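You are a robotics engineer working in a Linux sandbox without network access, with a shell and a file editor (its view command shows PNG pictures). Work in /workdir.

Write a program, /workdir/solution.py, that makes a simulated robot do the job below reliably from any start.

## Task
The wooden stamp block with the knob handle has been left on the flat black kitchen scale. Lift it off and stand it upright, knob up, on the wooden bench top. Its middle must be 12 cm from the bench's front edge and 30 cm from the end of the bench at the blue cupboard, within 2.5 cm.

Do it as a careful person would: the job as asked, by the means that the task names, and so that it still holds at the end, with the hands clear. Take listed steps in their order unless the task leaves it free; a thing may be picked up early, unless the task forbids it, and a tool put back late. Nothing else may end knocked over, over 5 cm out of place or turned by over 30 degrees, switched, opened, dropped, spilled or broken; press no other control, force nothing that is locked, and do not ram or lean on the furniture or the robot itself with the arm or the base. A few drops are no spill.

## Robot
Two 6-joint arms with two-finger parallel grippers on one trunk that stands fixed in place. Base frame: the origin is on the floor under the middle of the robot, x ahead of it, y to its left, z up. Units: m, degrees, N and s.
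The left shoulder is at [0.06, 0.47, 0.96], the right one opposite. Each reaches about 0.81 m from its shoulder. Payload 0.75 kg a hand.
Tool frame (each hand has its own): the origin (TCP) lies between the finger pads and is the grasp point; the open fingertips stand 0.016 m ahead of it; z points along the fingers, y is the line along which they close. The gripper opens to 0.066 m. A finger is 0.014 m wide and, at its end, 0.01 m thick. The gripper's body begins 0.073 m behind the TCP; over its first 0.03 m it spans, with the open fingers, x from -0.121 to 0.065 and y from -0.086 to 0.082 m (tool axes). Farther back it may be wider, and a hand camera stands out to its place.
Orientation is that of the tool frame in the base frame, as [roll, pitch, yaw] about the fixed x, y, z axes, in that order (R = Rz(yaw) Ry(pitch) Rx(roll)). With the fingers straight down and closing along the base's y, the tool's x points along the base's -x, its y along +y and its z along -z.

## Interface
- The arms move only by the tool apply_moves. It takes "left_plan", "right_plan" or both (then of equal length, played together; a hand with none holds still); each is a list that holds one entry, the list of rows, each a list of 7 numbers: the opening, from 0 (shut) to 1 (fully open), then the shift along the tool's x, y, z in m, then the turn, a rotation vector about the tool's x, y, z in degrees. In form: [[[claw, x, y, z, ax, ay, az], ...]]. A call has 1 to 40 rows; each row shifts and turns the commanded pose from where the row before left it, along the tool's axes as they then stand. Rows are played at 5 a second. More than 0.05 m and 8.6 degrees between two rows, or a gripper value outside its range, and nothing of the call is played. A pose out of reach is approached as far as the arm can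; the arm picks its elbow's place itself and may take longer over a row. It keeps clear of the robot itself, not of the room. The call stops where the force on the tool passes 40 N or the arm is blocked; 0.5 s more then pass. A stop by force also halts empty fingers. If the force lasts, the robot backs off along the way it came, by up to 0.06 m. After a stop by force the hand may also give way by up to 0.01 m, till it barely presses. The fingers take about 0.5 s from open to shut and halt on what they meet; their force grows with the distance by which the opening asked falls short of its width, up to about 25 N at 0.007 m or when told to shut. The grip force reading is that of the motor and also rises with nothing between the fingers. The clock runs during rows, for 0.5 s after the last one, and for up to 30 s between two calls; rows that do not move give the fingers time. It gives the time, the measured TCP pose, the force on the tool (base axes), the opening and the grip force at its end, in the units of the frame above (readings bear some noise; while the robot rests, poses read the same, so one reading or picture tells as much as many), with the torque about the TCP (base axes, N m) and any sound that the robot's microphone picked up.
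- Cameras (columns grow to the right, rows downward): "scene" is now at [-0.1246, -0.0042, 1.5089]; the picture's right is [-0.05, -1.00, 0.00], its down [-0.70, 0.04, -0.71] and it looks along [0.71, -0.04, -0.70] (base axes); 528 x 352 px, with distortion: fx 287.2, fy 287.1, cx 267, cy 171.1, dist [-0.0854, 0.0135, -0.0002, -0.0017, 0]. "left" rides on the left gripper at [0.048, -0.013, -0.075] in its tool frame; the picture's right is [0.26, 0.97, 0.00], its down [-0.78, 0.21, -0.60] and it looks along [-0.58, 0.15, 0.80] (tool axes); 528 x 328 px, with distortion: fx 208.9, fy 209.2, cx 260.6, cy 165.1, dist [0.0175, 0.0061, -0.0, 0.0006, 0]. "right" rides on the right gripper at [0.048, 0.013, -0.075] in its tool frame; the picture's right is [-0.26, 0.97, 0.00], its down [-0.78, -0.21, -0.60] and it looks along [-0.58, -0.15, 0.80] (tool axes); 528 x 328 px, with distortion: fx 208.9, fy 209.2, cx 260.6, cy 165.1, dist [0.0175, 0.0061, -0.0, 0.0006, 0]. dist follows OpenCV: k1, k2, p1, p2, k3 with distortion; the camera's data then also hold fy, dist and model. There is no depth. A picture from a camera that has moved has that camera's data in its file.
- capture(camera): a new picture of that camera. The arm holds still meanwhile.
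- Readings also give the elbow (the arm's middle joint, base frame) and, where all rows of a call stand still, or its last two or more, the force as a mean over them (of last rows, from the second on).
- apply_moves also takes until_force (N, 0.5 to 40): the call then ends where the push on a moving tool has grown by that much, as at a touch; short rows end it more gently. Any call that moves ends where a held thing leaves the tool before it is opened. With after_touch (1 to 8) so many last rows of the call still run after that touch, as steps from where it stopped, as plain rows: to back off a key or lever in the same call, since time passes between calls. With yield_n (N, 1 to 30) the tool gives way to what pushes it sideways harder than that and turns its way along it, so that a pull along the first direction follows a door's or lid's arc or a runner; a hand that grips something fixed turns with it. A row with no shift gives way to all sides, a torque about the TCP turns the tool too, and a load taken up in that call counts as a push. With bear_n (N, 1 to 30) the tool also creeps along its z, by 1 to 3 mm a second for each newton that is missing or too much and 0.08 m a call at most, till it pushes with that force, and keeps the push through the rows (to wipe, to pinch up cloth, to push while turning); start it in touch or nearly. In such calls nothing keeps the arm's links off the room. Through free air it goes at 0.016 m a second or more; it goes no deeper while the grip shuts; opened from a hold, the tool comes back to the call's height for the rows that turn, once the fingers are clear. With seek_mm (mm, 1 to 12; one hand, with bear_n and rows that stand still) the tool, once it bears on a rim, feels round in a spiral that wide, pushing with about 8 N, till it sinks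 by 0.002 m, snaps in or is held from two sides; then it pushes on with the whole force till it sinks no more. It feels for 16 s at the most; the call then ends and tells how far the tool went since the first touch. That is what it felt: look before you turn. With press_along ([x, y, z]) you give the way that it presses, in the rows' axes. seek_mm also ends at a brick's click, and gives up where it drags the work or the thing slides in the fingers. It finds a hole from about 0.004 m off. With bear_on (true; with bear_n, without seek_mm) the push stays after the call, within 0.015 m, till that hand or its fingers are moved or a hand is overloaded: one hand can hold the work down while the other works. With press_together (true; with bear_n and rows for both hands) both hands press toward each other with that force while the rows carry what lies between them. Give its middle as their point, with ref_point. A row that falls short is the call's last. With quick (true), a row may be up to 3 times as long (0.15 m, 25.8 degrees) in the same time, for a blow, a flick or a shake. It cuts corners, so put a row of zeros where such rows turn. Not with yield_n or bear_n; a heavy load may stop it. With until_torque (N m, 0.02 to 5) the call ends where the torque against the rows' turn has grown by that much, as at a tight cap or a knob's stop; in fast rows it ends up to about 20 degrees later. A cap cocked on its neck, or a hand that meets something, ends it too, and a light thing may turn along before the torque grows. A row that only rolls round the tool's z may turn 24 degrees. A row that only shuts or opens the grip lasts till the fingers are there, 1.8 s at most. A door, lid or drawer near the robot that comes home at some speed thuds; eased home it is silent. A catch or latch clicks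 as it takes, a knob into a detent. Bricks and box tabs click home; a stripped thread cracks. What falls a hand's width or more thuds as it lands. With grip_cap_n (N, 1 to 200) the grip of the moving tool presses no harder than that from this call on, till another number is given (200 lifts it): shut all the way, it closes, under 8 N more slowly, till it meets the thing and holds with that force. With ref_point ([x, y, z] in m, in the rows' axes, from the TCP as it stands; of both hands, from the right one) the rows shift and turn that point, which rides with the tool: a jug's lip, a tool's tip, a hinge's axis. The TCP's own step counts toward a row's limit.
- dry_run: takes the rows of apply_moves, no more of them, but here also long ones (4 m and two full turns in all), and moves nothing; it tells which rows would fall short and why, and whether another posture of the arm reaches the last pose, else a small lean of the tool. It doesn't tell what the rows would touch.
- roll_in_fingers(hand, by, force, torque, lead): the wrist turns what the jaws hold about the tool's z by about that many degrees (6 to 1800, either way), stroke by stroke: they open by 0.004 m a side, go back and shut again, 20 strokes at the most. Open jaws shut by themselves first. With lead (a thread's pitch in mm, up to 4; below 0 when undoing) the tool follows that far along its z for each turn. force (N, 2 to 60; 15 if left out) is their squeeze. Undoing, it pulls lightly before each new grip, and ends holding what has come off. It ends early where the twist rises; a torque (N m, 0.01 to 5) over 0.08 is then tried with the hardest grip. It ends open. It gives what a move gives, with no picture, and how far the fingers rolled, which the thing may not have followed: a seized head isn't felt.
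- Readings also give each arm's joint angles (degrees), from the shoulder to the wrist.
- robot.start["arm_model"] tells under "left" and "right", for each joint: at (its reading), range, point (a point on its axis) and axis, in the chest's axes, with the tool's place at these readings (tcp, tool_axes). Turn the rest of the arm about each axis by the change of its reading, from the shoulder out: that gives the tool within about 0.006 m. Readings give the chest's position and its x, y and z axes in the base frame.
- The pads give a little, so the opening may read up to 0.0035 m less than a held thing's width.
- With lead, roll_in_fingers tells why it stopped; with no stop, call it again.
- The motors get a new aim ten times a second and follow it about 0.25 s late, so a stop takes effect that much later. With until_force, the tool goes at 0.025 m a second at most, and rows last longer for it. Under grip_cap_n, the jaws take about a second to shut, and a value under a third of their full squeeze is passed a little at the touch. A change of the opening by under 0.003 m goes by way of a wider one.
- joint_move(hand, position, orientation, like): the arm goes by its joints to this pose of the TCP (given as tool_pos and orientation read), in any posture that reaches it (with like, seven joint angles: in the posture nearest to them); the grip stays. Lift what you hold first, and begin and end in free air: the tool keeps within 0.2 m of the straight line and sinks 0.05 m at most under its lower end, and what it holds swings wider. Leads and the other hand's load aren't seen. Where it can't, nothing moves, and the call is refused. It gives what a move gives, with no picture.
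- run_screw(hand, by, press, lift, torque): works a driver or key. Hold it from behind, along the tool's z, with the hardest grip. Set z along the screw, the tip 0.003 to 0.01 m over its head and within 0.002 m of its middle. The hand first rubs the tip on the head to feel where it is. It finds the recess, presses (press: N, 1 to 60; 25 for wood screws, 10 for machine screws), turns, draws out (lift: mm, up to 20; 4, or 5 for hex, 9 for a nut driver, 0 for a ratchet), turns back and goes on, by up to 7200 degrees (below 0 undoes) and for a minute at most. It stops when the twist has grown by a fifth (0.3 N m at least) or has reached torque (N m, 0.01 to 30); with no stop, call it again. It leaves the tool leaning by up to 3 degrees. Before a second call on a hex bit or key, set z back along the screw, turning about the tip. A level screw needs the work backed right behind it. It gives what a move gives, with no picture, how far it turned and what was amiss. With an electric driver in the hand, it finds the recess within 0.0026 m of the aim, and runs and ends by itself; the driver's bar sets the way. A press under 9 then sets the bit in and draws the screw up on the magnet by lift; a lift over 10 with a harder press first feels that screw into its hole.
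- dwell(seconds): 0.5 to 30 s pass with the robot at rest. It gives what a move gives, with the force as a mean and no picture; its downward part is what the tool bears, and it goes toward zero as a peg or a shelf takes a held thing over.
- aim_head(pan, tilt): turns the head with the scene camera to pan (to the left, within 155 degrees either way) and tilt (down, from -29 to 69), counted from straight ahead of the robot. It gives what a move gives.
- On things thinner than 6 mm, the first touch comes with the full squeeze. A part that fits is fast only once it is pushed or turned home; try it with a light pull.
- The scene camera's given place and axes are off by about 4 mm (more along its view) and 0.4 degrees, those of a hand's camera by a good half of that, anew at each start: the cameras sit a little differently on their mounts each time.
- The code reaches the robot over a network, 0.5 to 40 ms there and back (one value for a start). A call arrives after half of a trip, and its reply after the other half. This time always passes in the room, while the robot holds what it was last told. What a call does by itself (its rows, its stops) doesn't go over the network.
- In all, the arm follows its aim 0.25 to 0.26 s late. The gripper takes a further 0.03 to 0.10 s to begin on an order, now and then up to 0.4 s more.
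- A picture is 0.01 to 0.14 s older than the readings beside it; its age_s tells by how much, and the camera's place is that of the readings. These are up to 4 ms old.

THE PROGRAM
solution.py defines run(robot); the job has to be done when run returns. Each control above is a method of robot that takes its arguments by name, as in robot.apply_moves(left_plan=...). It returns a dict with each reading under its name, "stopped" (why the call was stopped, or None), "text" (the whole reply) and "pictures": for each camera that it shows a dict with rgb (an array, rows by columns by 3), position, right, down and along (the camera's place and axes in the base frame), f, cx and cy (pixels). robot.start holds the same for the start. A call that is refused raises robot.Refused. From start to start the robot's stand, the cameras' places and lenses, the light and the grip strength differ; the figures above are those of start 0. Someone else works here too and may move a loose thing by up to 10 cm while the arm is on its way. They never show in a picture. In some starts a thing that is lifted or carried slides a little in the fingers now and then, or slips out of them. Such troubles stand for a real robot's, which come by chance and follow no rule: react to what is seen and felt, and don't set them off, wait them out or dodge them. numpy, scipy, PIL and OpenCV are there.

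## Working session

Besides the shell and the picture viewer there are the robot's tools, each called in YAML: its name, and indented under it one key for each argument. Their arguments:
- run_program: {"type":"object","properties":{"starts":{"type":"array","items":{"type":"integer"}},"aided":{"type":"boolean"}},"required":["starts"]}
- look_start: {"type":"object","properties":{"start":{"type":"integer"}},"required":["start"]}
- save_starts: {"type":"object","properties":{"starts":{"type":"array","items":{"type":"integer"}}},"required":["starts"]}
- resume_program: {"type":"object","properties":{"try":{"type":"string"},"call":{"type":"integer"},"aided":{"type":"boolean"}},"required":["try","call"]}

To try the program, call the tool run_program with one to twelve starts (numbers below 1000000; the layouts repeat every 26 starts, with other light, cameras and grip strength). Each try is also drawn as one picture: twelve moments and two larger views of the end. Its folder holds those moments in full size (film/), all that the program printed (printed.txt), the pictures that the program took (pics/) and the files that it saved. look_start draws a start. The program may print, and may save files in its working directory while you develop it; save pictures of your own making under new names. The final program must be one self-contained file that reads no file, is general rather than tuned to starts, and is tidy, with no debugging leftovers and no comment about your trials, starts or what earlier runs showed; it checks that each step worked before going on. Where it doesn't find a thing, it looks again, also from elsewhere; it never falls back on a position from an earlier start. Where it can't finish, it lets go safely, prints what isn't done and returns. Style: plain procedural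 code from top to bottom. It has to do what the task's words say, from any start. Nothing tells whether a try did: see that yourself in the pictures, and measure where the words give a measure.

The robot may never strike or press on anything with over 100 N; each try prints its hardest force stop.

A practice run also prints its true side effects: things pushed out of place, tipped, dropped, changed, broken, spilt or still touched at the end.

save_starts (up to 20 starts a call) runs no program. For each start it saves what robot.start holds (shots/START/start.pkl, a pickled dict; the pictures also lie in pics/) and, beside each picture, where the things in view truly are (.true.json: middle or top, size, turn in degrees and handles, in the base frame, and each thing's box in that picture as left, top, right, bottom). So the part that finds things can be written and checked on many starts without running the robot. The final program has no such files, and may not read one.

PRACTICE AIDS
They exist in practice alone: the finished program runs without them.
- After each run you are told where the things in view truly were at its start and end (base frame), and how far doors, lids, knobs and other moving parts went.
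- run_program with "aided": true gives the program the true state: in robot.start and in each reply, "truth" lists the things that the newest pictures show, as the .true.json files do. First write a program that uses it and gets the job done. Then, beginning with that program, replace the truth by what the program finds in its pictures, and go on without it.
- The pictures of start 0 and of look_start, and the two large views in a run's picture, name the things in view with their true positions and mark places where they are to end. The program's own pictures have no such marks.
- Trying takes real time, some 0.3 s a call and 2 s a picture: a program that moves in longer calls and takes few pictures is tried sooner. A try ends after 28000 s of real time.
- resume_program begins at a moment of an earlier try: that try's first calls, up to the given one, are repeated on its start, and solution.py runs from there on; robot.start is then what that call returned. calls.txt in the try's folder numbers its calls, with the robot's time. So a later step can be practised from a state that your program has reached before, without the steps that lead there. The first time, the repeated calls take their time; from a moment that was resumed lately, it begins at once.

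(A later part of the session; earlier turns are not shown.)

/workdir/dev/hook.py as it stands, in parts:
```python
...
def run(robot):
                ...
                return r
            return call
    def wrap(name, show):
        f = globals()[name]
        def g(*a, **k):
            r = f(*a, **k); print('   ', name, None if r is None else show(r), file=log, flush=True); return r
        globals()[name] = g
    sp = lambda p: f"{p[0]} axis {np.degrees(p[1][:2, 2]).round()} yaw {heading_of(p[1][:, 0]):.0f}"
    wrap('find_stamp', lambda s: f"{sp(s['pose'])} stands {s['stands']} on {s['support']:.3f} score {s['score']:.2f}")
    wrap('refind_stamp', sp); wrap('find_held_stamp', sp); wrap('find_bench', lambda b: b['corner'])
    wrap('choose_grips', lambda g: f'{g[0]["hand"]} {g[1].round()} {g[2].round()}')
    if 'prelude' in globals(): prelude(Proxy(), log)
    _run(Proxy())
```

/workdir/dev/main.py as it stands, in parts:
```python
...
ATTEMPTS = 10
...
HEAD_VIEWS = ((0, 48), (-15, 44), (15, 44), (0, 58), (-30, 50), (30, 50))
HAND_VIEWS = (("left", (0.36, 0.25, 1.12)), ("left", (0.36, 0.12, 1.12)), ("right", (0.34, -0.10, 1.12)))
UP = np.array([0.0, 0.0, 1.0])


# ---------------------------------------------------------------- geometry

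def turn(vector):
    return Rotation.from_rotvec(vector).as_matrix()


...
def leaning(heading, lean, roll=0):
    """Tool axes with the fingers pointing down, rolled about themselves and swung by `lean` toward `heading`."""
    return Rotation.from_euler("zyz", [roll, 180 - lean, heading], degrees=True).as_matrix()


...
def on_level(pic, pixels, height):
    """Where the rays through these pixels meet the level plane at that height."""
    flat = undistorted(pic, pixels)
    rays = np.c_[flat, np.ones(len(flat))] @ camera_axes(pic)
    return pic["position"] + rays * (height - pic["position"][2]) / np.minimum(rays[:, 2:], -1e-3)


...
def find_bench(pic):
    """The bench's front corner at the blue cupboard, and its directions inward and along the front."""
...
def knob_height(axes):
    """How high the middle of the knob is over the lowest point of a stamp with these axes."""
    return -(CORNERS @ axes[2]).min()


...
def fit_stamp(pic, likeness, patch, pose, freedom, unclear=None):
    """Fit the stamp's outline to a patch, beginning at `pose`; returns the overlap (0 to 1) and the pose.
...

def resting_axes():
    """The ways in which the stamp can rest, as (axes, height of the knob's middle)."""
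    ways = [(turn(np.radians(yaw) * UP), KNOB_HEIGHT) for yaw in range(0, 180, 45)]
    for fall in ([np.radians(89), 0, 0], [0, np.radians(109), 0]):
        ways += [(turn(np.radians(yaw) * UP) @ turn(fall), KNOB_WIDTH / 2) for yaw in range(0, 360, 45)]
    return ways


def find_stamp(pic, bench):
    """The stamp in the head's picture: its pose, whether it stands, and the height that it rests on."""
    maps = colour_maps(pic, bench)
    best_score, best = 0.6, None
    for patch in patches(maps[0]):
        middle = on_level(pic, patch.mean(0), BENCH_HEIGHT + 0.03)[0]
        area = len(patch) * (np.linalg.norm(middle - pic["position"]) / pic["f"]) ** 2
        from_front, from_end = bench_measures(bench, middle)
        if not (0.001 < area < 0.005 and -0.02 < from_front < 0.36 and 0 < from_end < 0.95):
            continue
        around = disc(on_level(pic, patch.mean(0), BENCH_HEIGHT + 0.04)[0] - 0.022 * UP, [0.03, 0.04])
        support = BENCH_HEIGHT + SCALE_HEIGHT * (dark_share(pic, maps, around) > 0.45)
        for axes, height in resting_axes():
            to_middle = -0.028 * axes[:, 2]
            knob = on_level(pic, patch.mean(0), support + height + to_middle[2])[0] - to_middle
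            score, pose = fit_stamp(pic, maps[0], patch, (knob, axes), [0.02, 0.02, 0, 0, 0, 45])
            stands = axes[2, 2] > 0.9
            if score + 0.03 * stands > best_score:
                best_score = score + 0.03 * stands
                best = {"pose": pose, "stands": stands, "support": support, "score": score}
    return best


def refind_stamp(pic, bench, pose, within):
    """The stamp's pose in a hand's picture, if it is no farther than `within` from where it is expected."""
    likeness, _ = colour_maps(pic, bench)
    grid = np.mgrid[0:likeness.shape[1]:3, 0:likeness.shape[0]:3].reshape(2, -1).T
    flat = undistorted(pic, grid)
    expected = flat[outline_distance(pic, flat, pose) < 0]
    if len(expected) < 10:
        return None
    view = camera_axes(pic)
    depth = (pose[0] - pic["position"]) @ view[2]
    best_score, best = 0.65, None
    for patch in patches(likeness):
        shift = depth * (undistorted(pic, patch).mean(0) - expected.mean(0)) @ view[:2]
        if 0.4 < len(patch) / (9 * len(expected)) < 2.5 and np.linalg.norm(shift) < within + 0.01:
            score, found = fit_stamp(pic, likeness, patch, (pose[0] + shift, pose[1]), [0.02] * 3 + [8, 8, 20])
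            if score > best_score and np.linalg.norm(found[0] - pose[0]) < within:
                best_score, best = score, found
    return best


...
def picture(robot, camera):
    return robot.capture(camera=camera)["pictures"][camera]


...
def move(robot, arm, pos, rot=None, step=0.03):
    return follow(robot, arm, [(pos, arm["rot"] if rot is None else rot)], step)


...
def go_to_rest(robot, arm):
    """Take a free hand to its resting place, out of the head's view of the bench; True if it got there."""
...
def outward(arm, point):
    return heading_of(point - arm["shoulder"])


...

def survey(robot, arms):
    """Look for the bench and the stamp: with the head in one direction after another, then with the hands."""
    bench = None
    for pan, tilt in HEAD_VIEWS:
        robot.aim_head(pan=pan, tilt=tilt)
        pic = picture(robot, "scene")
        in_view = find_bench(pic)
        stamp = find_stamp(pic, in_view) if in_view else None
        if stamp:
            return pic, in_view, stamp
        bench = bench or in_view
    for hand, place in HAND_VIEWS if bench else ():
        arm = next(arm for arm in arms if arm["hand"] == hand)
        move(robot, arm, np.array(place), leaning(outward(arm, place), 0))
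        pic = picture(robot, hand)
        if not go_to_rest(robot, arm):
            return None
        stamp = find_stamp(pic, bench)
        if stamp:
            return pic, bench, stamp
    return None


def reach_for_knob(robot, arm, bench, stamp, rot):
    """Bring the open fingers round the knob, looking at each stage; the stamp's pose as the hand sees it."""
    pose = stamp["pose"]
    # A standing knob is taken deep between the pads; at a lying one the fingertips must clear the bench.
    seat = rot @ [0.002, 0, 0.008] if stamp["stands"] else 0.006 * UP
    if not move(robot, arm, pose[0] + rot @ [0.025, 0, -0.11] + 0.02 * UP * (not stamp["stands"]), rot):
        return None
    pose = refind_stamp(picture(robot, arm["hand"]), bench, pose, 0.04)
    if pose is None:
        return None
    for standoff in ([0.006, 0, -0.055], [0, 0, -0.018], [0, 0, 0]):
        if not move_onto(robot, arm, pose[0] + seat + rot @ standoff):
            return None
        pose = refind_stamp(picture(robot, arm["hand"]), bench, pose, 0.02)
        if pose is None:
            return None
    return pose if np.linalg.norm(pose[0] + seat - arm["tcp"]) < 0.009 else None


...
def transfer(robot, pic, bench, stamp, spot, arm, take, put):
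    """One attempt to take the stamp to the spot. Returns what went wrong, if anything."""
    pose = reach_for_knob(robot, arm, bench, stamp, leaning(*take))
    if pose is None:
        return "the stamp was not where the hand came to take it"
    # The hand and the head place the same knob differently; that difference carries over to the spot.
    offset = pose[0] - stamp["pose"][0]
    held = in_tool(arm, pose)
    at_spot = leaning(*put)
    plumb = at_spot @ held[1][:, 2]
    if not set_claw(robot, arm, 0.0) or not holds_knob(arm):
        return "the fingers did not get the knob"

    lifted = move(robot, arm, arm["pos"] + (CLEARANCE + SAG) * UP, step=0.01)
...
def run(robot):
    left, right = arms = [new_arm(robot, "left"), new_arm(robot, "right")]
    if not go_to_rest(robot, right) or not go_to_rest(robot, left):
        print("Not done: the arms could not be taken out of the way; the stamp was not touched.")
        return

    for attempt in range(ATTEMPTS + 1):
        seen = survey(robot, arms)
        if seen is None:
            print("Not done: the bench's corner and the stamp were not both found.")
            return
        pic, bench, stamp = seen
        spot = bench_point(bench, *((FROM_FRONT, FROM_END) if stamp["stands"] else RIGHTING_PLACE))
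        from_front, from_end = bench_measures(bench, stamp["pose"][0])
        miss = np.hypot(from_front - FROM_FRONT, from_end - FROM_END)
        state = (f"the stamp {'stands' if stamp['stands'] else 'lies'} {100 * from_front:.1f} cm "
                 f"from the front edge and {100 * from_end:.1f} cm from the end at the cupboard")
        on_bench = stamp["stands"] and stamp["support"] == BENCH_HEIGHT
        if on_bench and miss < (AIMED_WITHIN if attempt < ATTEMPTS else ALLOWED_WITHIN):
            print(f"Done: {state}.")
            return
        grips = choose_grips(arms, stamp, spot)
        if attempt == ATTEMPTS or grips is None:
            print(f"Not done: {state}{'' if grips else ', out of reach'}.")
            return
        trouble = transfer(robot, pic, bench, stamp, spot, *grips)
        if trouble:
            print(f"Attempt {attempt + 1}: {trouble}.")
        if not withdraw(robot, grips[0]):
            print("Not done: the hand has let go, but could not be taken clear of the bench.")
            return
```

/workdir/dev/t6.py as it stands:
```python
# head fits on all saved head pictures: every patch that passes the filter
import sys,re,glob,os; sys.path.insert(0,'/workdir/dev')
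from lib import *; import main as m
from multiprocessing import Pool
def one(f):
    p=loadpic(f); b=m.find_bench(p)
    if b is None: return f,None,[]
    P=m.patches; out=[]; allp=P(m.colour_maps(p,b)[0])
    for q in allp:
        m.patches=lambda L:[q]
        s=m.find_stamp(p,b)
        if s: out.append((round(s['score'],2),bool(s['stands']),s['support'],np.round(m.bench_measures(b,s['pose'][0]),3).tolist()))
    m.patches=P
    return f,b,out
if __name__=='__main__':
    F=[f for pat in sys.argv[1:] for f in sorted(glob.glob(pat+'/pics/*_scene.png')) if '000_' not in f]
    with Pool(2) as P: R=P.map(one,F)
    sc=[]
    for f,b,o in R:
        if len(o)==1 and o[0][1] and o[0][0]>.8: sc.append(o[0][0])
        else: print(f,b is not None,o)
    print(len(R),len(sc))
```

```bash
cd /workdir && python - <<'E'
p='dev/main.py'; s=open(p).read()
old=s[s.index("def resting_axes():"):s.index("def find_stamp(")]
s=s.replace(old,'''def resting_ways():
    """The ways in which the stamp can rest, as (axes, bonus). The bonus settles outlines that look alike."""
    upright = [(turn(np.radians(yaw) * UP), 0.03) for yaw in range(0, 180, 45)]
    on_long_side, on_short_side = turn(np.radians([89, 0, 0])), turn(np.radians([0, 109, 0]))
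    return upright + [(turn(np.radians(yaw) * UP) @ fallen, bonus) for yaw in range(0, 360, 45)
                      for fallen, bonus in ((on_long_side, 0.0), (on_short_side, -0.1))]


''')
s=s.replace("best_score, best = 0.6, None","best_score, best = 0.55, None")
old=s[s.index("        for axes, height in resting_axes():"):s.index("def refind_stamp(")]
s=s.replace(old,'''        for axes, bonus in resting_ways():
            to_middle = -0.028 * axes[:, 2]
            knob = on_level(pic, patch.mean(0), support + knob_height(axes) + to_middle[2])[0] - to_middle
            score, pose = fit_stamp(pic, maps[0], patch, (knob, axes), [0.02, 0.02, 0, 0, 0, 45])
            if score + bonus > best_score:
                best_score, best = score + bonus, {"pose": pose, "stands": axes[2, 2] > 0.9, "support": support}
    return best


''')
s=s.replace('"""The stamp in the head\'s picture: its pose,','"""The stamp anywhere on the near part of the bench: its pose,')
old=s[s.index("def survey(robot, arms):"):s.index("def reach_for_knob(")]
s=s.replace(old,'''def look_with_head(robot):
    """Turn the head one way after another until it shows the stamp: (picture, bench, stamp), or what was found."""
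    seen = None, None, None
    for pan, tilt in HEAD_VIEWS:
        robot.aim_head(pan=pan, tilt=tilt)
        pic = picture(robot, "scene")
        bench = find_bench(pic)
        if bench:
            seen = pic, bench, find_stamp(pic, bench)
            if seen[2]:
                break
    return seen


def look_with_hands(robot, arms, bench):
    """Hold a hand over one part of the bench after another until it shows the stamp: (picture, stamp) or None."""
    for arm in arms:
        for place in HAND_VIEWS[arm["hand"]]:
            move(robot, arm, np.array(place), leaning(outward(arm, place), 0))
            pic = picture(robot, arm["hand"])
            if not go_to_rest(robot, arm):
                return None
            stamp = find_stamp(pic, bench)
            if stamp:
                return pic, stamp
    return None


''')
s=s.replace('''HAND_VIEWS = (("left", (0.36, 0.25, 1.12)), ("left", (0.36, 0.12, 1.12)), ("right", (0.34, -0.10, 1.12)))
''','''HAND_VIEWS = {"left": ((0.36, 0.25, 1.12), (0.36, 0.12, 1.12)), "right": ((0.34, -0.10, 1.12),)}
''')
s=s.replace('''        return "the stamp was not where the hand came to take it"
''','''        return NOT_THERE
''')
s=s.replace('''UP = np.array([0.0, 0.0, 1.0])
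''','''
UP = np.array([0.0, 0.0, 1.0])
NOT_THERE = "the hand did not find the stamp where it had been seen"
''')
s=s.replace('''    for attempt in range(ATTEMPTS + 1):
        seen = survey(robot, arms)
        if seen is None:
            print("Not done: the bench's corner and the stamp were not both found.")
            return
        pic, bench, stamp = seen
''','''    troubles = []
    for attempt in range(ATTEMPTS + 1):
        pic, bench, stamp = look_with_head(robot)
        if bench and (stamp is None or troubles[-2:] == [NOT_THERE] * 2):
            pic, stamp = look_with_hands(robot, arms, bench) or (pic, stamp)
        if stamp is None:
            print(f"Not done: the {'stamp' if bench else 'corner of the bench'} was not found.")
            return
''')
s=s.replace('''        trouble = transfer(robot, pic, bench, stamp, spot, *grips)
        if trouble:
            print(f"Attempt {attempt + 1}: {trouble}.")
''','''        troubles.append(transfer(robot, pic, bench, stamp, spot, *grips))
        if troubles[-1]:
            print(f"Attempt {attempt + 1}: {troubles[-1]}.")
''')
open(p,'w').write(s)
h=open('dev/hook.py').read().replace(" score {s['score']:.2f}","")
open('dev/hook.py','w').write(h)
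t=open('dev/topple.py').read().replace("survey(robot, arms)","look_with_head(robot)")
open('dev/topple.py','w').write(t)
t=open('dev/t6.py').read().replace("round(s['score'],2)","1").replace("and o[0][0]>.8","")
open('dev/t6.py','w').write(t)
E
export OMP_NUM_THREADS=1; python dev/t6.py 'runs/00[5-9]*' 'runs/01*' | sed -e 's/np.float64//g' | cut -c6-; python dev/t5.py; cat dev/t1.py | head -30
```

```text
010_start0/pics/029_scene.png True [(1, False, (0.9), [0.143, 0.39])]
010_start0/pics/039_scene.png True [(1, False, (0.9), [0.093, 0.352])]
010_start0/pics/075_scene.png True [(1, False, (0.9), [0.107, 0.354])]
010_start1/pics/029_scene.png True [(1, False, (0.918), [0.138, 0.532])]
010_start1/pics/031_scene.png True [(1, False, (0.918), [0.137, 0.533])]
010_start1/pics/033_scene.png True [(1, False, (0.918), [0.138, 0.531])]
010_start1/pics/035_scene.png True []
010_start1/pics/037_scene.png True []
010_start1/pics/039_scene.png True [(1, False, (0.918), [0.138, 0.53])]
010_start3/pics/029_scene.png True [(1, False, (0.9), [0.153, 0.386])]
011_start1/pics/029_scene.png True [(1, False, (0.9), [0.137, 0.385])]
011_start1/pics/031_scene.png True [(1, False, (0.9), [0.136, 0.387])]
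011_start1/pics/033_scene.png True [(1, False, (0.9), [0.136, 0.385])]
011_start30/pics/029_scene.png True [(1, False, (0.9), [0.122, 0.328])]
011_start4/pics/029_scene.png True [(1, False, (0.9), [0.119, 0.388])]
011_start4/pics/039_scene.png True []
011_start4/pics/041_scene.png True [(1, False, (0.9), [0.047, 0.415])]
011_start4/pics/075_scene.png True [(1, False, (0.9), [0.095, 0.312])]
011_start5/pics/029_scene.png True [(1, False, (0.9), [0.114, 0.332])]
011_start7/pics/029_scene.png True [(1, False, (0.9), [0.116, 0.338])]
15
55 none 0 mean [-1.6  0.8 -0.1  0.2 -0.5] sd [1.7 2.1 1.9 1.8 2.4] tilt max [ 4.3  4.3  5.   5.8 15.1]
runs/007_start24/pics/018_left.png [ -2.   6.   2.   9. -12.]
runs/008_start28/pics/018_left.png [  1.  -5. -16.  -2.   2.]
runs/008_start33/pics/018_left.png [-6.  6. -1.  0.  6.]
runs/011_start30/pics/097_right.png [-3. -0. -9.  0. -4.]
runs/011_start30/pics/099_right.png [-3. -0. -9.  0. -3.]
from lib import *
import time, main as M
for s in range(26):
    p=load(s)['pictures']['scene'];T=truth(s);b=T['packing bench top']['top']
    B=M.find_bench(p)
    if B is None: print(s,'no bench'); continue
    t=time.time();S=M.find_stamp(p,B)
    k=np.array(T['rubber stamp']['handles'][0]);c=np.array([b[0]-.325,b[1]-.75,.9])
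    print(s,'corner',((B['corner']-c)*1000)[:2].round(1),M.heading_of(B['inward']).round(2),'stamp',S and (((S['pose'][0]-k)*1000).round(1),S['stands'],S['support'],S['score'].round(2),M.heading_of(S['pose'][1][:,0]).round(), 'rel',(M.bench_measures(B,S['pose'][0])*1000-(k-c)[:2]*1000).round(1)),round(time.time()-t,1))
```

```bash
cd /workdir && wc -l dev/main.py && cat dev/main.py
```

```text
638 dev/main.py
"""Take the wooden stamp off the kitchen scale and stand it at a measured spot on the bench."""
import cv2
import numpy as np
from scipy.ndimage import binary_fill_holes
from scipy.optimize import least_squares
from scipy.spatial.transform import Rotation

# The job (m).
FROM_FRONT = 0.12
FROM_END = 0.30
AIMED_WITHIN = 0.012
ALLOWED_WITHIN = 0.025
ATTEMPTS = 10
RIGHTING_PLACE = (0.09, 0.32)  # for a fallen stamp: from the front and from the end, in easy reach of both arms

# Sizes of the furniture and the things (m).
BENCH_HEIGHT = 0.90
SLAB_THICKNESS = 0.04
SCALE_HEIGHT = 0.018
KNOB_HEIGHT = 0.061
KNOB_WIDTH = 0.030
BLOCK = (0.0595, 0.0274, 0.0064, 0.0171)  # length, width, lower and upper face of the wood
NECK = ((0.0171, 0.0086), (0.0372, 0.0066))  # (height, radius)
KNOB = ((0.0372, 0.0066), (0.0589, 0.0151), (0.0678, 0.0144), (0.0725, 0.0109), (0.078, 0.0))

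# The robot (m, degrees).
WRIST_TO_TCP = 0.20
WRIST_REACH = 0.572
WRIST_TWIST = 75
CLEARANCE = 0.035  # under the carried stamp
SAG = 0.010  # by which the soft arm may stay below its command
REST = {"left": (0.27, 0.44, 1.12), "right": (0.22, -0.40, 1.12)}
HEAD_VIEWS = ((0, 48), (-15, 44), (15, 44), (0, 58), (-30, 50), (30, 50))
HAND_VIEWS = {"left": ((0.36, 0.25, 1.12), (0.36, 0.12, 1.12)), "right": ((0.34, -0.10, 1.12),)}

UP = np.array([0.0, 0.0, 1.0])
NOT_THERE = "the hand did not find the stamp where it had been seen"


# ---------------------------------------------------------------- geometry

def turn(vector):
    return Rotation.from_rotvec(vector).as_matrix()


def heading_of(vector):
    return np.degrees(np.arctan2(vector[1], vector[0]))


def wrapped(angle):
    return (angle + 180) % 360 - 180


def leaning(heading, lean, roll=0):
    """Tool axes with the fingers pointing down, rolled about themselves and swung by `lean` toward `heading`."""
    return Rotation.from_euler("zyz", [roll, 180 - lean, heading], degrees=True).as_matrix()


def camera_axes(pic):
    return np.array([pic["right"], pic["down"], pic["along"]], float)


def lens(pic):
    matrix = np.array([[pic["f"], 0, pic["cx"]], [0, pic["fy"], pic["cy"]], [0, 0, 1]], float)
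    return matrix, np.array(pic["dist"], float)


def to_pixels(pic, points):
    """Pixels of base-frame points; points outside the lens's field land far off the picture."""
    local = (np.reshape(points, (-1, 3)) - pic["position"]) @ camera_axes(pic).T
    pixels = cv2.projectPoints(local, np.zeros(3), np.zeros(3), *lens(pic))[0][:, 0]
    pixels[np.hypot(local[:, 0], local[:, 1]) > 1.7 * local[:, 2]] = -1e4
    return pixels


def undistorted(pic, pixels):
    return cv2.undistortPoints(np.reshape(pixels, (-1, 1, 2)).astype(float), *lens(pic))[:, 0]


def on_level(pic, pixels, height):
    """Where the rays through these pixels meet the level plane at that height."""
    flat = undistorted(pic, pixels)
    rays = np.c_[flat, np.ones(len(flat))] @ camera_axes(pic)
    return pic["position"] + rays * (height - pic["position"][2]) / np.minimum(rays[:, 2:], -1e-3)


def sample(pic, image, points):
    """Values of an image at those of the base-frame points that lie in the picture."""
    u, v = to_pixels(pic, points).round().astype(int).T
    inside = (u >= 0) & (u < image.shape[1]) & (v >= 0) & (v < image.shape[0])
    return image[v[inside], u[inside]]


def disc(centre, radii):
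    angles = np.linspace(0, 2 * np.pi, 24, endpoint=False)
    circle = np.c_[np.cos(angles), np.sin(angles), np.zeros(24)]
    return np.vstack([centre + radius * circle for radius in radii])


# ---------------------------------------------------------------- the bench

def fit_line(points, across):
    """The straight edge among 2D points that faces about along `across`: normal, offset, its points."""
    best = np.zeros(len(points), bool)
    for angle in np.radians(heading_of(across) + np.arange(-25, 25.1, 0.5)):
        offsets = points @ [np.cos(angle), np.sin(angle)]
        counts, edges = np.histogram(offsets, np.arange(-2, 2, 0.004))
        near = np.abs(offsets - edges[np.argmax(counts[:-1] + counts[1:]) + 1]) < 0.005
        if near.sum() > best.sum():
            best = near
    if best.sum() < 20:
        return None
    middle = points[best].mean(0)
    normal = np.linalg.svd(points[best] - middle, full_matrices=False)[2][1]
    normal *= np.sign(normal @ across)
    return normal, normal @ middle, points[best]


def fit_bench(pic, rgb, top):
    """The corner and the directions of the bench, if the bright region `top` has the outline of its top."""
    # The sharp line at the front is the lower edge of the slab; at the end it is the upper one.
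    columns = np.flatnonzero(top.any(0) & ~top[-1])
    lowest = top.shape[0] - 0.5 - np.argmax(top[::-1, columns], axis=0)
    rows = np.flatnonzero(top.any(1) & ~top[:, -8:].any(1))
    last = top.shape[1] - 0.5 - np.argmax(top[rows, ::-1], axis=1)
    beyond = rgb[rows, last.astype(int) + 6].astype(float)
    at_blue = beyond[:, 2] > 1.15 * beyond[:, 0]
    if len(columns) < 20 or at_blue.sum() < 20:
        return None
    front = fit_line(on_level(pic, np.c_[columns, lowest], BENCH_HEIGHT - SLAB_THICKNESS)[:, :2], [1, 0])
    if front is None:
        return None
    inward, front_offset, front_points = front
    along = np.array([-inward[1], inward[0]])
    side = on_level(pic, np.c_[last, rows][at_blue], BENCH_HEIGHT)[:, :2]
    depth = side @ inward - front_offset
    end = fit_line(side[(depth > 0.01) & (depth < 0.30)], along)
    if end is None or abs(end[0] @ inward) > 0.08 or np.ptp(front_points @ along) < 0.35:
        return None
    corner = front_offset * inward + np.median(end[2] @ along) * along
    return {"corner": np.r_[corner, BENCH_HEIGHT], "inward": np.r_[inward, 0], "along": np.r_[along, 0]}


def find_bench(pic):
    """The bench's front corner at the blue cupboard, and its directions inward and along the front."""
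    rgb = cv2.GaussianBlur(pic["rgb"], (0, 0), 0.7)
    red = np.ascontiguousarray(rgb[..., 0])
    level, _ = cv2.threshold(red, 0, 255, cv2.THRESH_OTSU)
    bright = ((red > level) & (red > rgb[..., 2])).astype(np.uint8)
    bright = cv2.morphologyEx(bright, cv2.MORPH_OPEN, np.ones((3, 3), np.uint8))
    _, labels, stats, _ = cv2.connectedComponentsWithStats(bright)
    for label in 1 + np.argsort(-stats[1:, cv2.CC_STAT_AREA])[:3]:
        bench = fit_bench(pic, rgb, labels == label)
        if bench is not None:
            return bench
    return None


def bench_point(bench, from_front, from_end):
    return (bench["corner"] + np.multiply.outer(from_front, bench["inward"])
            + np.multiply.outer(from_end, bench["along"]))


def bench_measures(bench, point):
    offset = point - bench["corner"]
    return np.array([offset @ bench["inward"], offset @ bench["along"]])


def colour_maps(pic, bench):
    """Per pixel, how stamp-like it is (0 to 1) and whether it is dark, both against the bench's wood."""
    rgb = cv2.GaussianBlur(pic["rgb"].astype(np.float32), (0, 0), 0.7)
    wood = sample(pic, rgb, bench_point(bench, *np.mgrid[0:0.32:0.006, 0.02:0.8:0.006]))
    wood = wood[wood[:, 0] > wood[:, 2]]
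    if len(wood) < 30:
        return np.zeros(rgb.shape[:2]), np.ones(rgb.shape[:2], bool)
    wood = wood[wood[:, 1] > 0.8 * np.percentile(wood[:, 1], 85)]
    red, green, blue = np.moveaxis(rgb / np.median(wood, axis=0), 2, 0)
    warmer = red - blue - np.interp(red + blue, (0.65, 1.25, 2.5), (0.02, 0.136, 0.246))  # less is asked in shade
    hue = (green - blue) / np.maximum(red - blue, 1e-3)  # 0 is red, 1 is yellow
    likeness = np.clip(0.5 + warmer / (0.06 * (red + blue + 0.3)), 0, 1) * (hue > 0.18) * (hue < 0.85)
    return likeness, red < 0.55


def dark_share(pic, maps, points):
    """The share of these points, apart from those behind the stamp, that look dark like the scale."""
    likeness, dark = (sample(pic, image, points) for image in maps)
    return dark[likeness < 0.5].sum() / max(1, (likeness < 0.5).sum())


# ---------------------------------------------------------------- the stamp
# A stamp pose is (knob, axes): the middle of the knob, and axes with z from the block to the knob.

def stamp_parts():
    """Corner points of the block, the neck and the knob, about the middle of the knob."""
    length, width, lower, upper = BLOCK
    block = np.array([[x * length / 2, y * width / 2, z] for x in (-1, 1) for y in (-1, 1) for z in (lower, upper)])
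    turned = [np.vstack([disc(height * UP, [radius])[::2] for height, radius in part]) for part in (NECK, KNOB)]
    return [part - KNOB_HEIGHT * UP for part in [block] + turned]


PARTS = stamp_parts()
SOLE = PARTS[0][::2] - BLOCK[2] * UP
CORNERS = np.vstack(PARTS + [SOLE])


def knob_height(axes):
    """How high the middle of the knob is over the lowest point of a stamp with these axes."""
    return -(CORNERS @ axes[2]).min()


def outline_distance(pic, flat, pose):
    """Distance in pixels of undistorted picture points from the stamp's outline, negative inside."""
    view = camera_axes(pic)
    distance = np.full(len(flat), np.inf)
    for part in PARTS:
        local = (part @ pose[1].T + pose[0] - pic["position"]) @ view.T
        seen = local[:, :2] / np.maximum(local[:, 2:], 0.01)
        hull = seen[cv2.convexHull(seen.astype(np.float32), returnPoints=False)[:, 0]]
        edges = np.roll(hull, -1, axis=0) - hull
        normals = edges[:, ::-1] * [1, -1] / (np.linalg.norm(edges, axis=1, keepdims=True) + 1e-12)
        distance = np.minimum(distance, (flat @ normals.T - (normals * hull).sum(1)).max(1))
    return distance * pic["f"]


def patches(likeness):
    """The stamp-coloured patches of a picture, each as an array of pixels. Small gaps don't part a patch."""
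    solid = binary_fill_holes(cv2.morphologyEx((likeness > 0.5).astype(np.uint8), cv2.MORPH_CLOSE, np.ones((3, 3))))
    _, labels = cv2.connectedComponents(cv2.dilate(solid.astype(np.uint8), np.ones((3, 3))))
    labels *= solid
    return [np.argwhere(labels == i)[:, ::-1] for i in np.flatnonzero(np.bincount(labels.ravel()) >= 40) if i]


def fit_stamp(pic, likeness, patch, pose, freedom, unclear=None):
    """Fit the stamp's outline to a patch, beginning at `pose`; returns the overlap (0 to 1) and the pose.

    `freedom` tells how far the pose is expected to be off, along (m) and about (degrees) the base axes.
    Pixels marked in `unclear` count neither for nor against the fit.
    """
    size = np.sqrt(len(patch))
    low = np.maximum(patch.min(0) - int(0.6 * size), 0)
    high = np.minimum(patch.max(0) + int(0.6 * size), np.array(likeness.shape[::-1]) - 1)
    stride = max(1, int(size / 28))
    v, u = np.mgrid[low[1]:high[1] + 1:stride, low[0]:high[0] + 1:stride].reshape(2, -1)
    if unclear is not None:
        v, u = v[~unclear[v, u]], u[~unclear[v, u]]
    own = np.zeros(likeness.shape, np.uint8)
    own[patch[:, 1], patch[:, 0]] = 1
    kernel = np.ones((5, 5), np.uint8)
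    target = np.maximum(likeness * cv2.dilate(own, kernel), cv2.erode(own, kernel)).astype(np.float32)
    flat = undistorted(pic, np.c_[u, v])
    scale = np.r_[freedom[:3], np.radians(freedom[3:])]
    free = np.flatnonzero(scale)

    def moved(values):
        change = np.zeros(6)
        change[free] = values * scale[free]
        return pose[0] + change[:3], turn(change[3:]) @ pose[1]

    def misfit(values, points, wanted, softness):
        drawn = np.clip(0.5 - outline_distance(pic, points, moved(values)) / softness, 0, 1)
        return np.r_[drawn - wanted, 0.7 * values]

    values = np.zeros(len(free))
    for softness in (0.5 * size, max(0.15 * size, 2.5), 2.0 + stride):
        wanted = cv2.GaussianBlur(target, (0, 0), softness / 3.5)[v, u]
        distance = outline_distance(pic, flat, moved(values))
        used = np.flatnonzero((np.abs(distance) < 1.2 * softness) | ((distance < 0) != (wanted > 0.5)))
        used = used[::1 + len(used) // 900]
        values = least_squares(misfit, values, args=(flat[used], wanted[used], softness),
                               ftol=1e-3, max_nfev=12).x
    drawn, seen = outline_distance(pic, flat, moved(values)) < 0, target[v, u] > 0.5
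    return (drawn & seen).sum() / max(1, (drawn | seen).sum()), moved(values)


def resting_ways():
    """The ways in which the stamp can rest, as (axes, bonus). The bonus settles outlines that look alike."""
    upright = [(turn(np.radians(yaw) * UP), 0.03) for yaw in range(0, 180, 45)]
    on_long_side, on_short_side = turn(np.radians([89, 0, 0])), turn(np.radians([0, 109, 0]))
    return upright + [(turn(np.radians(yaw) * UP) @ fallen, bonus) for yaw in range(0, 360, 45)
                      for fallen, bonus in ((on_long_side, 0.0), (on_short_side, -0.1))]


def find_stamp(pic, bench):
    """The stamp anywhere on the near part of the bench: its pose, whether it stands, and the height that it rests on."""
    maps = colour_maps(pic, bench)
    best_score, best = 0.55, None
    for patch in patches(maps[0]):
        middle = on_level(pic, patch.mean(0), BENCH_HEIGHT + 0.03)[0]
        area = len(patch) * (np.linalg.norm(middle - pic["position"]) / pic["f"]) ** 2
        from_front, from_end = bench_measures(bench, middle)
        if not (0.001 < area < 0.005 and -0.02 < from_front < 0.36 and 0 < from_end < 0.95):
            continue
        around = disc(on_level(pic, patch.mean(0), BENCH_HEIGHT + 0.04)[0] - 0.022 * UP, [0.03, 0.04])
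        support = BENCH_HEIGHT + SCALE_HEIGHT * (dark_share(pic, maps, around) > 0.45)
        for axes, bonus in resting_ways():
            to_middle = -0.028 * axes[:, 2]
            knob = on_level(pic, patch.mean(0), support + knob_height(axes) + to_middle[2])[0] - to_middle
            score, pose = fit_stamp(pic, maps[0], patch, (knob, axes), [0.02, 0.02, 0, 0, 0, 45])
            if score + bonus > best_score:
                best_score, best = score + bonus, {"pose": pose, "stands": axes[2, 2] > 0.9, "support": support}
    return best


def refind_stamp(pic, bench, pose, within):
    """The stamp's pose in a hand's picture, if it is no farther than `within` from where it is expected."""
    likeness, _ = colour_maps(pic, bench)
    grid = np.mgrid[0:likeness.shape[1]:3, 0:likeness.shape[0]:3].reshape(2, -1).T
    flat = undistorted(pic, grid)
    expected = flat[outline_distance(pic, flat, pose) < 0]
    if len(expected) < 10:
        return None
    view = camera_axes(pic)
    depth = (pose[0] - pic["position"]) @ view[2]
    best_score, best = 0.65, None
    for patch in patches(likeness):
        shift = depth * (undistorted(pic, patch).mean(0) - expected.mean(0)) @ view[:2]
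        if 0.4 < len(patch) / (9 * len(expected)) < 2.5 and np.linalg.norm(shift) < within + 0.01:
            score, found = fit_stamp(pic, likeness, patch, (pose[0] + shift, pose[1]), [0.02] * 3 + [8, 8, 20])
            if score > best_score and np.linalg.norm(found[0] - pose[0]) < within:
                best_score, best = score, found
    return best


def find_held_stamp(pic, bench, pose):
    """The pose of the stamp between the fingers, which shade the sides of its knob."""
    likeness, dark = colour_maps(pic, bench)
    found = patches(likeness)
    neck = to_pixels(pic, pose[0] - 0.02 * pose[1][:, 2])[0]
    found = [patch for patch in found if len(patch) > 1500 and np.linalg.norm(patch - neck, axis=1).min() < 25]
    if not found:
        return None
    radius = 0.025 * pic["f"] / np.linalg.norm(pose[0] - pic["position"])
    v, u = np.indices(dark.shape)
    knob = to_pixels(pic, pose[0])[0]
    blue = pic["rgb"][..., 2] > 1.3 * pic["rgb"][..., 0]
    shaded = dark & ~blue & (likeness < 0.5) & (np.hypot(u - knob[0], v - knob[1]) < radius)
    score, pose = fit_stamp(pic, likeness, max(found, key=len), pose, [0.005] * 3 + [10] * 3, shaded)
    return pose if score > 0.75 else None


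def picture(robot, camera):
    return robot.capture(camera=camera)["pictures"][camera]


# ---------------------------------------------------------------- the arms
# An arm is a dict: its commanded pose and opening (pos, rot, claw) and its readings (tcp, axes, width).

def note_readings(arm, reply):
    hand = arm["hand"]
    arm["tcp"] = np.array(reply[hand + "_tool_pos"])
    arm["axes"] = Rotation.from_euler("xyz", reply[hand + "_orientation"], degrees=True).as_matrix()
    arm["width"] = reply[hand + "_gripper_width"]


def new_arm(robot, hand):
    shoulder = np.add(robot.start["chest position"], robot.start["arm_model"][hand]["point"][1])
    arm = {"hand": hand, "shoulder": shoulder, "claw": 1.0}
    note_readings(arm, robot.start)
    arm["pos"], arm["rot"] = arm["tcp"], arm["axes"]
    return arm


def follow(robot, arm, poses, step):
    """Command the hand through (position, axes) poses, `step` m a row; False if it was stopped."""
    rows = []
    for pos, rot in poses:
        swing = Rotation.from_matrix(arm["rot"].T @ rot).as_rotvec()
        count = max(1, int(np.ceil(max(np.linalg.norm(pos - arm["pos"]) / step, np.linalg.norm(swing) / 0.14))))
        for i in range(count):
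            shift = (arm["rot"] @ turn(swing * i / count)).T @ (pos - arm["pos"]) / count
            rows.append([arm["claw"]] + shift.tolist() + np.degrees(swing / count).tolist())
        arm["pos"], arm["rot"] = pos, rot
    for first in range(0, len(rows), 40):
        reply = robot.apply_moves(**{arm["hand"] + "_plan": [rows[first:first + 40]]})
        note_readings(arm, reply)
        if reply["stopped"]:
            arm["pos"], arm["rot"] = arm["tcp"], arm["axes"]
            return False
    return True


def move(robot, arm, pos, rot=None, step=0.03):
    return follow(robot, arm, [(pos, arm["rot"] if rot is None else rot)], step)


def move_onto(robot, arm, pos):
    """Move so that the reading, which trails the command, comes to `pos`."""
    return move(robot, arm, pos + arm["pos"] - arm["tcp"], step=0.012)


def set_claw(robot, arm, claw):
    arm["claw"] = claw
    return move(robot, arm, arm["pos"])


def holds_knob(arm):
    return arm["claw"] == 0 and 0.5 * KNOB_WIDTH < arm["width"] < 1.3 * KNOB_WIDTH


def go_to_rest(robot, arm):
    """Take a free hand to its resting place, out of the head's view of the bench; True if it got there."""
    hand, rest = arm["hand"], np.array(REST[arm["hand"]])
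    try:
        note_readings(arm, robot.joint_move(hand=hand, position=rest.tolist(), orientation=[180, 0, 180],
                                            like=list(robot.start[hand + "_joint angles"])))
    except robot.Refused:
        return move(robot, arm, rest, leaning(0, 0))
    if np.linalg.norm(arm["tcp"] - rest) > 0.03:
        arm["pos"], arm["rot"] = arm["tcp"], arm["axes"]
        return move(robot, arm, rest, leaning(0, 0))
    arm["pos"], arm["rot"] = rest, leaning(0, 0)
    return True


def outward(arm, point):
    return heading_of(point - arm["shoulder"])


def within_reach(arm, point, grip):
    """Whether the arm can hold its hand at that point in that grip: (heading, lean, roll)."""
    wrist = point - WRIST_TO_TCP * leaning(*grip)[:, 2]
    return (np.linalg.norm(wrist - arm["shoulder"]) < WRIST_REACH
            and abs(wrapped(grip[0] - outward(arm, point))) < WRIST_TWIST)


def possible_grips(arms, stamp, spot):
    """Ways to move the stamp, the best first: an arm, its grip at the knob and its grip at the spot."""
    knob, axes = stamp["pose"]
    if stamp["stands"]:
        for lean in range(35, 70, 5):
            for arm in arms:
                yield arm, (outward(arm, knob), lean, 0), (outward(arm, spot), lean, 0)
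        return
    # A lying stamp is taken leaning toward its block; half a turn of the wrist then stands it up.
    to_block = heading_of(-axes[:, 2])
    for arm in arms:
        yield arm, (to_block, 42, 0), (outward(arm, spot) + 20, 46, 180)
    # Where no arm can lean that way, the stamp is first laid down turned to a way that one can.
    handy = [heading for heading in sorted(range(-120, 121, 10), key=abs)
             if any(within_reach(arm, spot + CLEARANCE * UP, (heading, 38, 0)) for arm in arms)]
    for askew in (0, 180, 20, -20, 160, 200):
        for arm in arms:
            for heading in handy:
                yield arm, (wrapped(to_block + askew), 40, 0), (wrapped(heading + askew), 40, 0)


def choose_grips(arms, stamp, spot):
    knob, axes = stamp["pose"]
    for arm, take, put in possible_grips(arms, stamp, spot):
        over_spot = spot + (knob_height(leaning(*put) @ leaning(*take).T @ axes) + CLEARANCE) * UP
        if within_reach(arm, knob + CLEARANCE * UP, take) and within_reach(arm, over_spot, put):
            return arm, np.array(take), np.array(put)
    return None


# ---------------------------------------------------------------- the steps of the job

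def look_with_head(robot):
    """Turn the head one way after another until it shows the stamp: (picture, bench, stamp), or what was found."""
    seen = None, None, None
    for pan, tilt in HEAD_VIEWS:
        robot.aim_head(pan=pan, tilt=tilt)
        pic = picture(robot, "scene")
        bench = find_bench(pic)
        if bench:
            seen = pic, bench, find_stamp(pic, bench)
            if seen[2]:
                break
    return seen


def look_with_hands(robot, arms, bench):
    """Hold a hand over one part of the bench after another until it shows the stamp: (picture, stamp) or None."""
    for arm in arms:
        for place in HAND_VIEWS[arm["hand"]]:
            move(robot, arm, np.array(place), leaning(outward(arm, place), 0))
            pic = picture(robot, arm["hand"])
            if not go_to_rest(robot, arm):
                return None
            stamp = find_stamp(pic, bench)
            if stamp:
                return pic, stamp
    return None


def reach_for_knob(robot, arm, bench, stamp, rot):
    """Bring the open fingers round the knob, looking at each stage; the stamp's pose as the hand sees it."""
    pose = stamp["pose"]
    # A standing knob is taken deep between the pads; at a lying one the fingertips must clear the bench.
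    seat = rot @ [0.002, 0, 0.008] if stamp["stands"] else 0.006 * UP
    if not move(robot, arm, pose[0] + rot @ [0.025, 0, -0.11] + 0.02 * UP * (not stamp["stands"]), rot):
        return None
    pose = refind_stamp(picture(robot, arm["hand"]), bench, pose, 0.04)
    if pose is None:
        return None
    for standoff in ([0.006, 0, -0.055], [0, 0, -0.018], [0, 0, 0]):
        if not move_onto(robot, arm, pose[0] + seat + rot @ standoff):
            return None
        pose = refind_stamp(picture(robot, arm["hand"]), bench, pose, 0.02)
        if pose is None:
            return None
    return pose if np.linalg.norm(pose[0] + seat - arm["tcp"]) < 0.009 else None


def in_tool(arm, pose):
    return arm["axes"].T @ (pose[0] - arm["tcp"]), arm["axes"].T @ pose[1]


def look_at_held(robot, arm, bench, held):
    """How the stamp sits in the hand now, in the tool's axes; None if it has left the fingers."""
    if not holds_knob(arm):
        return None
    if held[1][0, 2] > 0 or held[1][2, 2] > 0:
        return held  # taken up lying: the camera sees too little of the block
    expected = arm["tcp"] + arm["axes"] @ held[0], arm["axes"] @ held[1]
    pose = find_held_stamp(picture(robot, arm["hand"]), bench, expected)
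    return held if pose is None else in_tool(arm, pose)


def hand_over(place, rot, held):
    """Where the hand is when the held stamp has its knob over `place` and its lowest point at that height."""
    return place + knob_height(rot @ held[1]) * UP - rot @ held[0]


def carrying_path(pic, bench, start, spot, count):
    """Places from `start` to the spot that are clear of the bench and of the scale."""
    maps = colour_maps(pic, bench)
    path = np.linspace(start, spot, count)
    for point in path:
        around = disc(np.r_[point[:2], BENCH_HEIGHT], [0.02, 0.04, 0.06])
        point[2] = BENCH_HEIGHT + CLEARANCE + SCALE_HEIGHT * (dark_share(pic, maps, around) > 0.02)
    return path


def set_down(robot, arm):
    """Lower the hand in short steps until it no longer follows, ease the push off again and open."""
    lags = [arm["tcp"][2] - arm["pos"][2]]
    for _ in range(24):
        if not move(robot, arm, arm["pos"] - 0.004 * UP) or not holds_knob(arm):
            return False
        lags.append(arm["tcp"][2] - arm["pos"][2])
        if len(lags) > 3 and lags[-1] > np.median(lags[-6:-2]) + 0.0045:
            return move(robot, arm, arm["pos"] + 0.004 * UP) and set_claw(robot, arm, 1.0)
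    return False


def withdraw(robot, arm):
    """Set down what the hand still holds, back it off along its fingers and take it to its resting place."""
    if holds_knob(arm):
        set_down(robot, arm)
    if arm["width"] < 0.005:
        # Empty fingers rise first: opening them beside a dropped stamp could knock it over.
        move(robot, arm, arm["pos"] + 0.04 * UP - 0.01 * arm["rot"][:, 2], step=0.02)
    if arm["claw"] < 1:
        set_claw(robot, arm, 1.0)
    high = REST[arm["hand"]][2] - 0.03
    if arm["pos"][2] < high:
        back = arm["pos"] - 0.07 * arm["rot"][:, 2] + 0.02 * UP
        over = back + 0.2 * (REST[arm["hand"]] - back)
        follow(robot, arm, [(back, arm["rot"]), (np.r_[over[:2], max(over[2], high)], arm["rot"])], 0.02)
    return go_to_rest(robot, arm)


def transfer(robot, pic, bench, stamp, spot, arm, take, put):
    """One attempt to take the stamp to the spot. Returns what went wrong, if anything."""
    pose = reach_for_knob(robot, arm, bench, stamp, leaning(*take))
    if pose is None:
        return NOT_THERE
    # The hand and the head place the same knob differently; that difference carries over to the spot.
    offset = pose[0] - stamp["pose"][0]
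    held = in_tool(arm, pose)
    at_spot = leaning(*put)
    plumb = at_spot @ held[1][:, 2]
    if not set_claw(robot, arm, 0.0) or not holds_knob(arm):
        return "the fingers did not get the knob"

    lifted = move(robot, arm, arm["pos"] + (CLEARANCE + SAG) * UP, step=0.01)
    held = look_at_held(robot, arm, bench, held)
    if held is None:
        return "the stamp slipped out of the fingers in the lift"
    if not lifted:
        return "the lift was stopped"

    start = stamp["pose"][0]
    count = 2 + int(max(np.linalg.norm((spot - start)[:2]) / 0.02, np.abs(put - take).sum() / 7))
    rots = [leaning(*grip) for grip in np.linspace(take, put, count)]
    path = carrying_path(pic, bench, start, spot, count) + offset
    carried = follow(robot, arm, [(hand_over(place, rot, held), rot) for place, rot in zip(path, rots)][1:], 0.025)
    held = look_at_held(robot, arm, bench, held)
    if held is None:
        return "the stamp slipped out of the fingers on the way"
    if not carried:
        return "the carry was stopped"

    # If the stamp has swung in the fingers, the hand tips it back so that it lands flat.
    tip = Rotation.align_vectors([plumb], [at_spot @ held[1][:, 2]])[0]
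    if np.degrees(tip.magnitude()) > 10:
        at_spot = turn(tip.as_rotvec() * min(1, np.radians(15) / tip.magnitude())) @ at_spot
    above = hand_over(spot + offset + (0.008 + SAG) * UP, at_spot, held)
    lag = (arm["pos"] - arm["tcp"]) * [0.5, 0.5, 0]
    if not move(robot, arm, above + lag, at_spot, step=0.006) or not set_down(robot, arm):
        return "the stamp did not come to rest on the bench"
    return None


def run(robot):
    left, right = arms = [new_arm(robot, "left"), new_arm(robot, "right")]
    if not go_to_rest(robot, right) or not go_to_rest(robot, left):
        print("Not done: the arms could not be taken out of the way; the stamp was not touched.")
        return

    troubles = []
    for attempt in range(ATTEMPTS + 1):
        pic, bench, stamp = look_with_head(robot)
        if bench and (stamp is None or troubles[-2:] == [NOT_THERE] * 2):
            pic, stamp = look_with_hands(robot, arms, bench) or (pic, stamp)
        if stamp is None:
            print(f"Not done: the {'stamp' if bench else 'corner of the bench'} was not found.")
            return
        spot = bench_point(bench, *((FROM_FRONT, FROM_END) if stamp["stands"] else RIGHTING_PLACE))
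        from_front, from_end = bench_measures(bench, stamp["pose"][0])
        miss = np.hypot(from_front - FROM_FRONT, from_end - FROM_END)
        state = (f"the stamp {'stands' if stamp['stands'] else 'lies'} {100 * from_front:.1f} cm "
                 f"from the front edge and {100 * from_end:.1f} cm from the end at the cupboard")
        on_bench = stamp["stands"] and stamp["support"] == BENCH_HEIGHT
        if on_bench and miss < (AIMED_WITHIN if attempt < ATTEMPTS else ALLOWED_WITHIN):
            print(f"Done: {state}.")
            return
        grips = choose_grips(arms, stamp, spot)
        if attempt == ATTEMPTS or grips is None:
            print(f"Not done: {state}{'' if grips else ', out of reach'}.")
            return
        troubles.append(transfer(robot, pic, bench, stamp, spot, *grips))
        if troubles[-1]:
            print(f"Attempt {attempt + 1}: {troubles[-1]}.")
        if not withdraw(robot, grips[0]):
            print("Not done: the hand has let go, but could not be taken clear of the bench.")
            return
```

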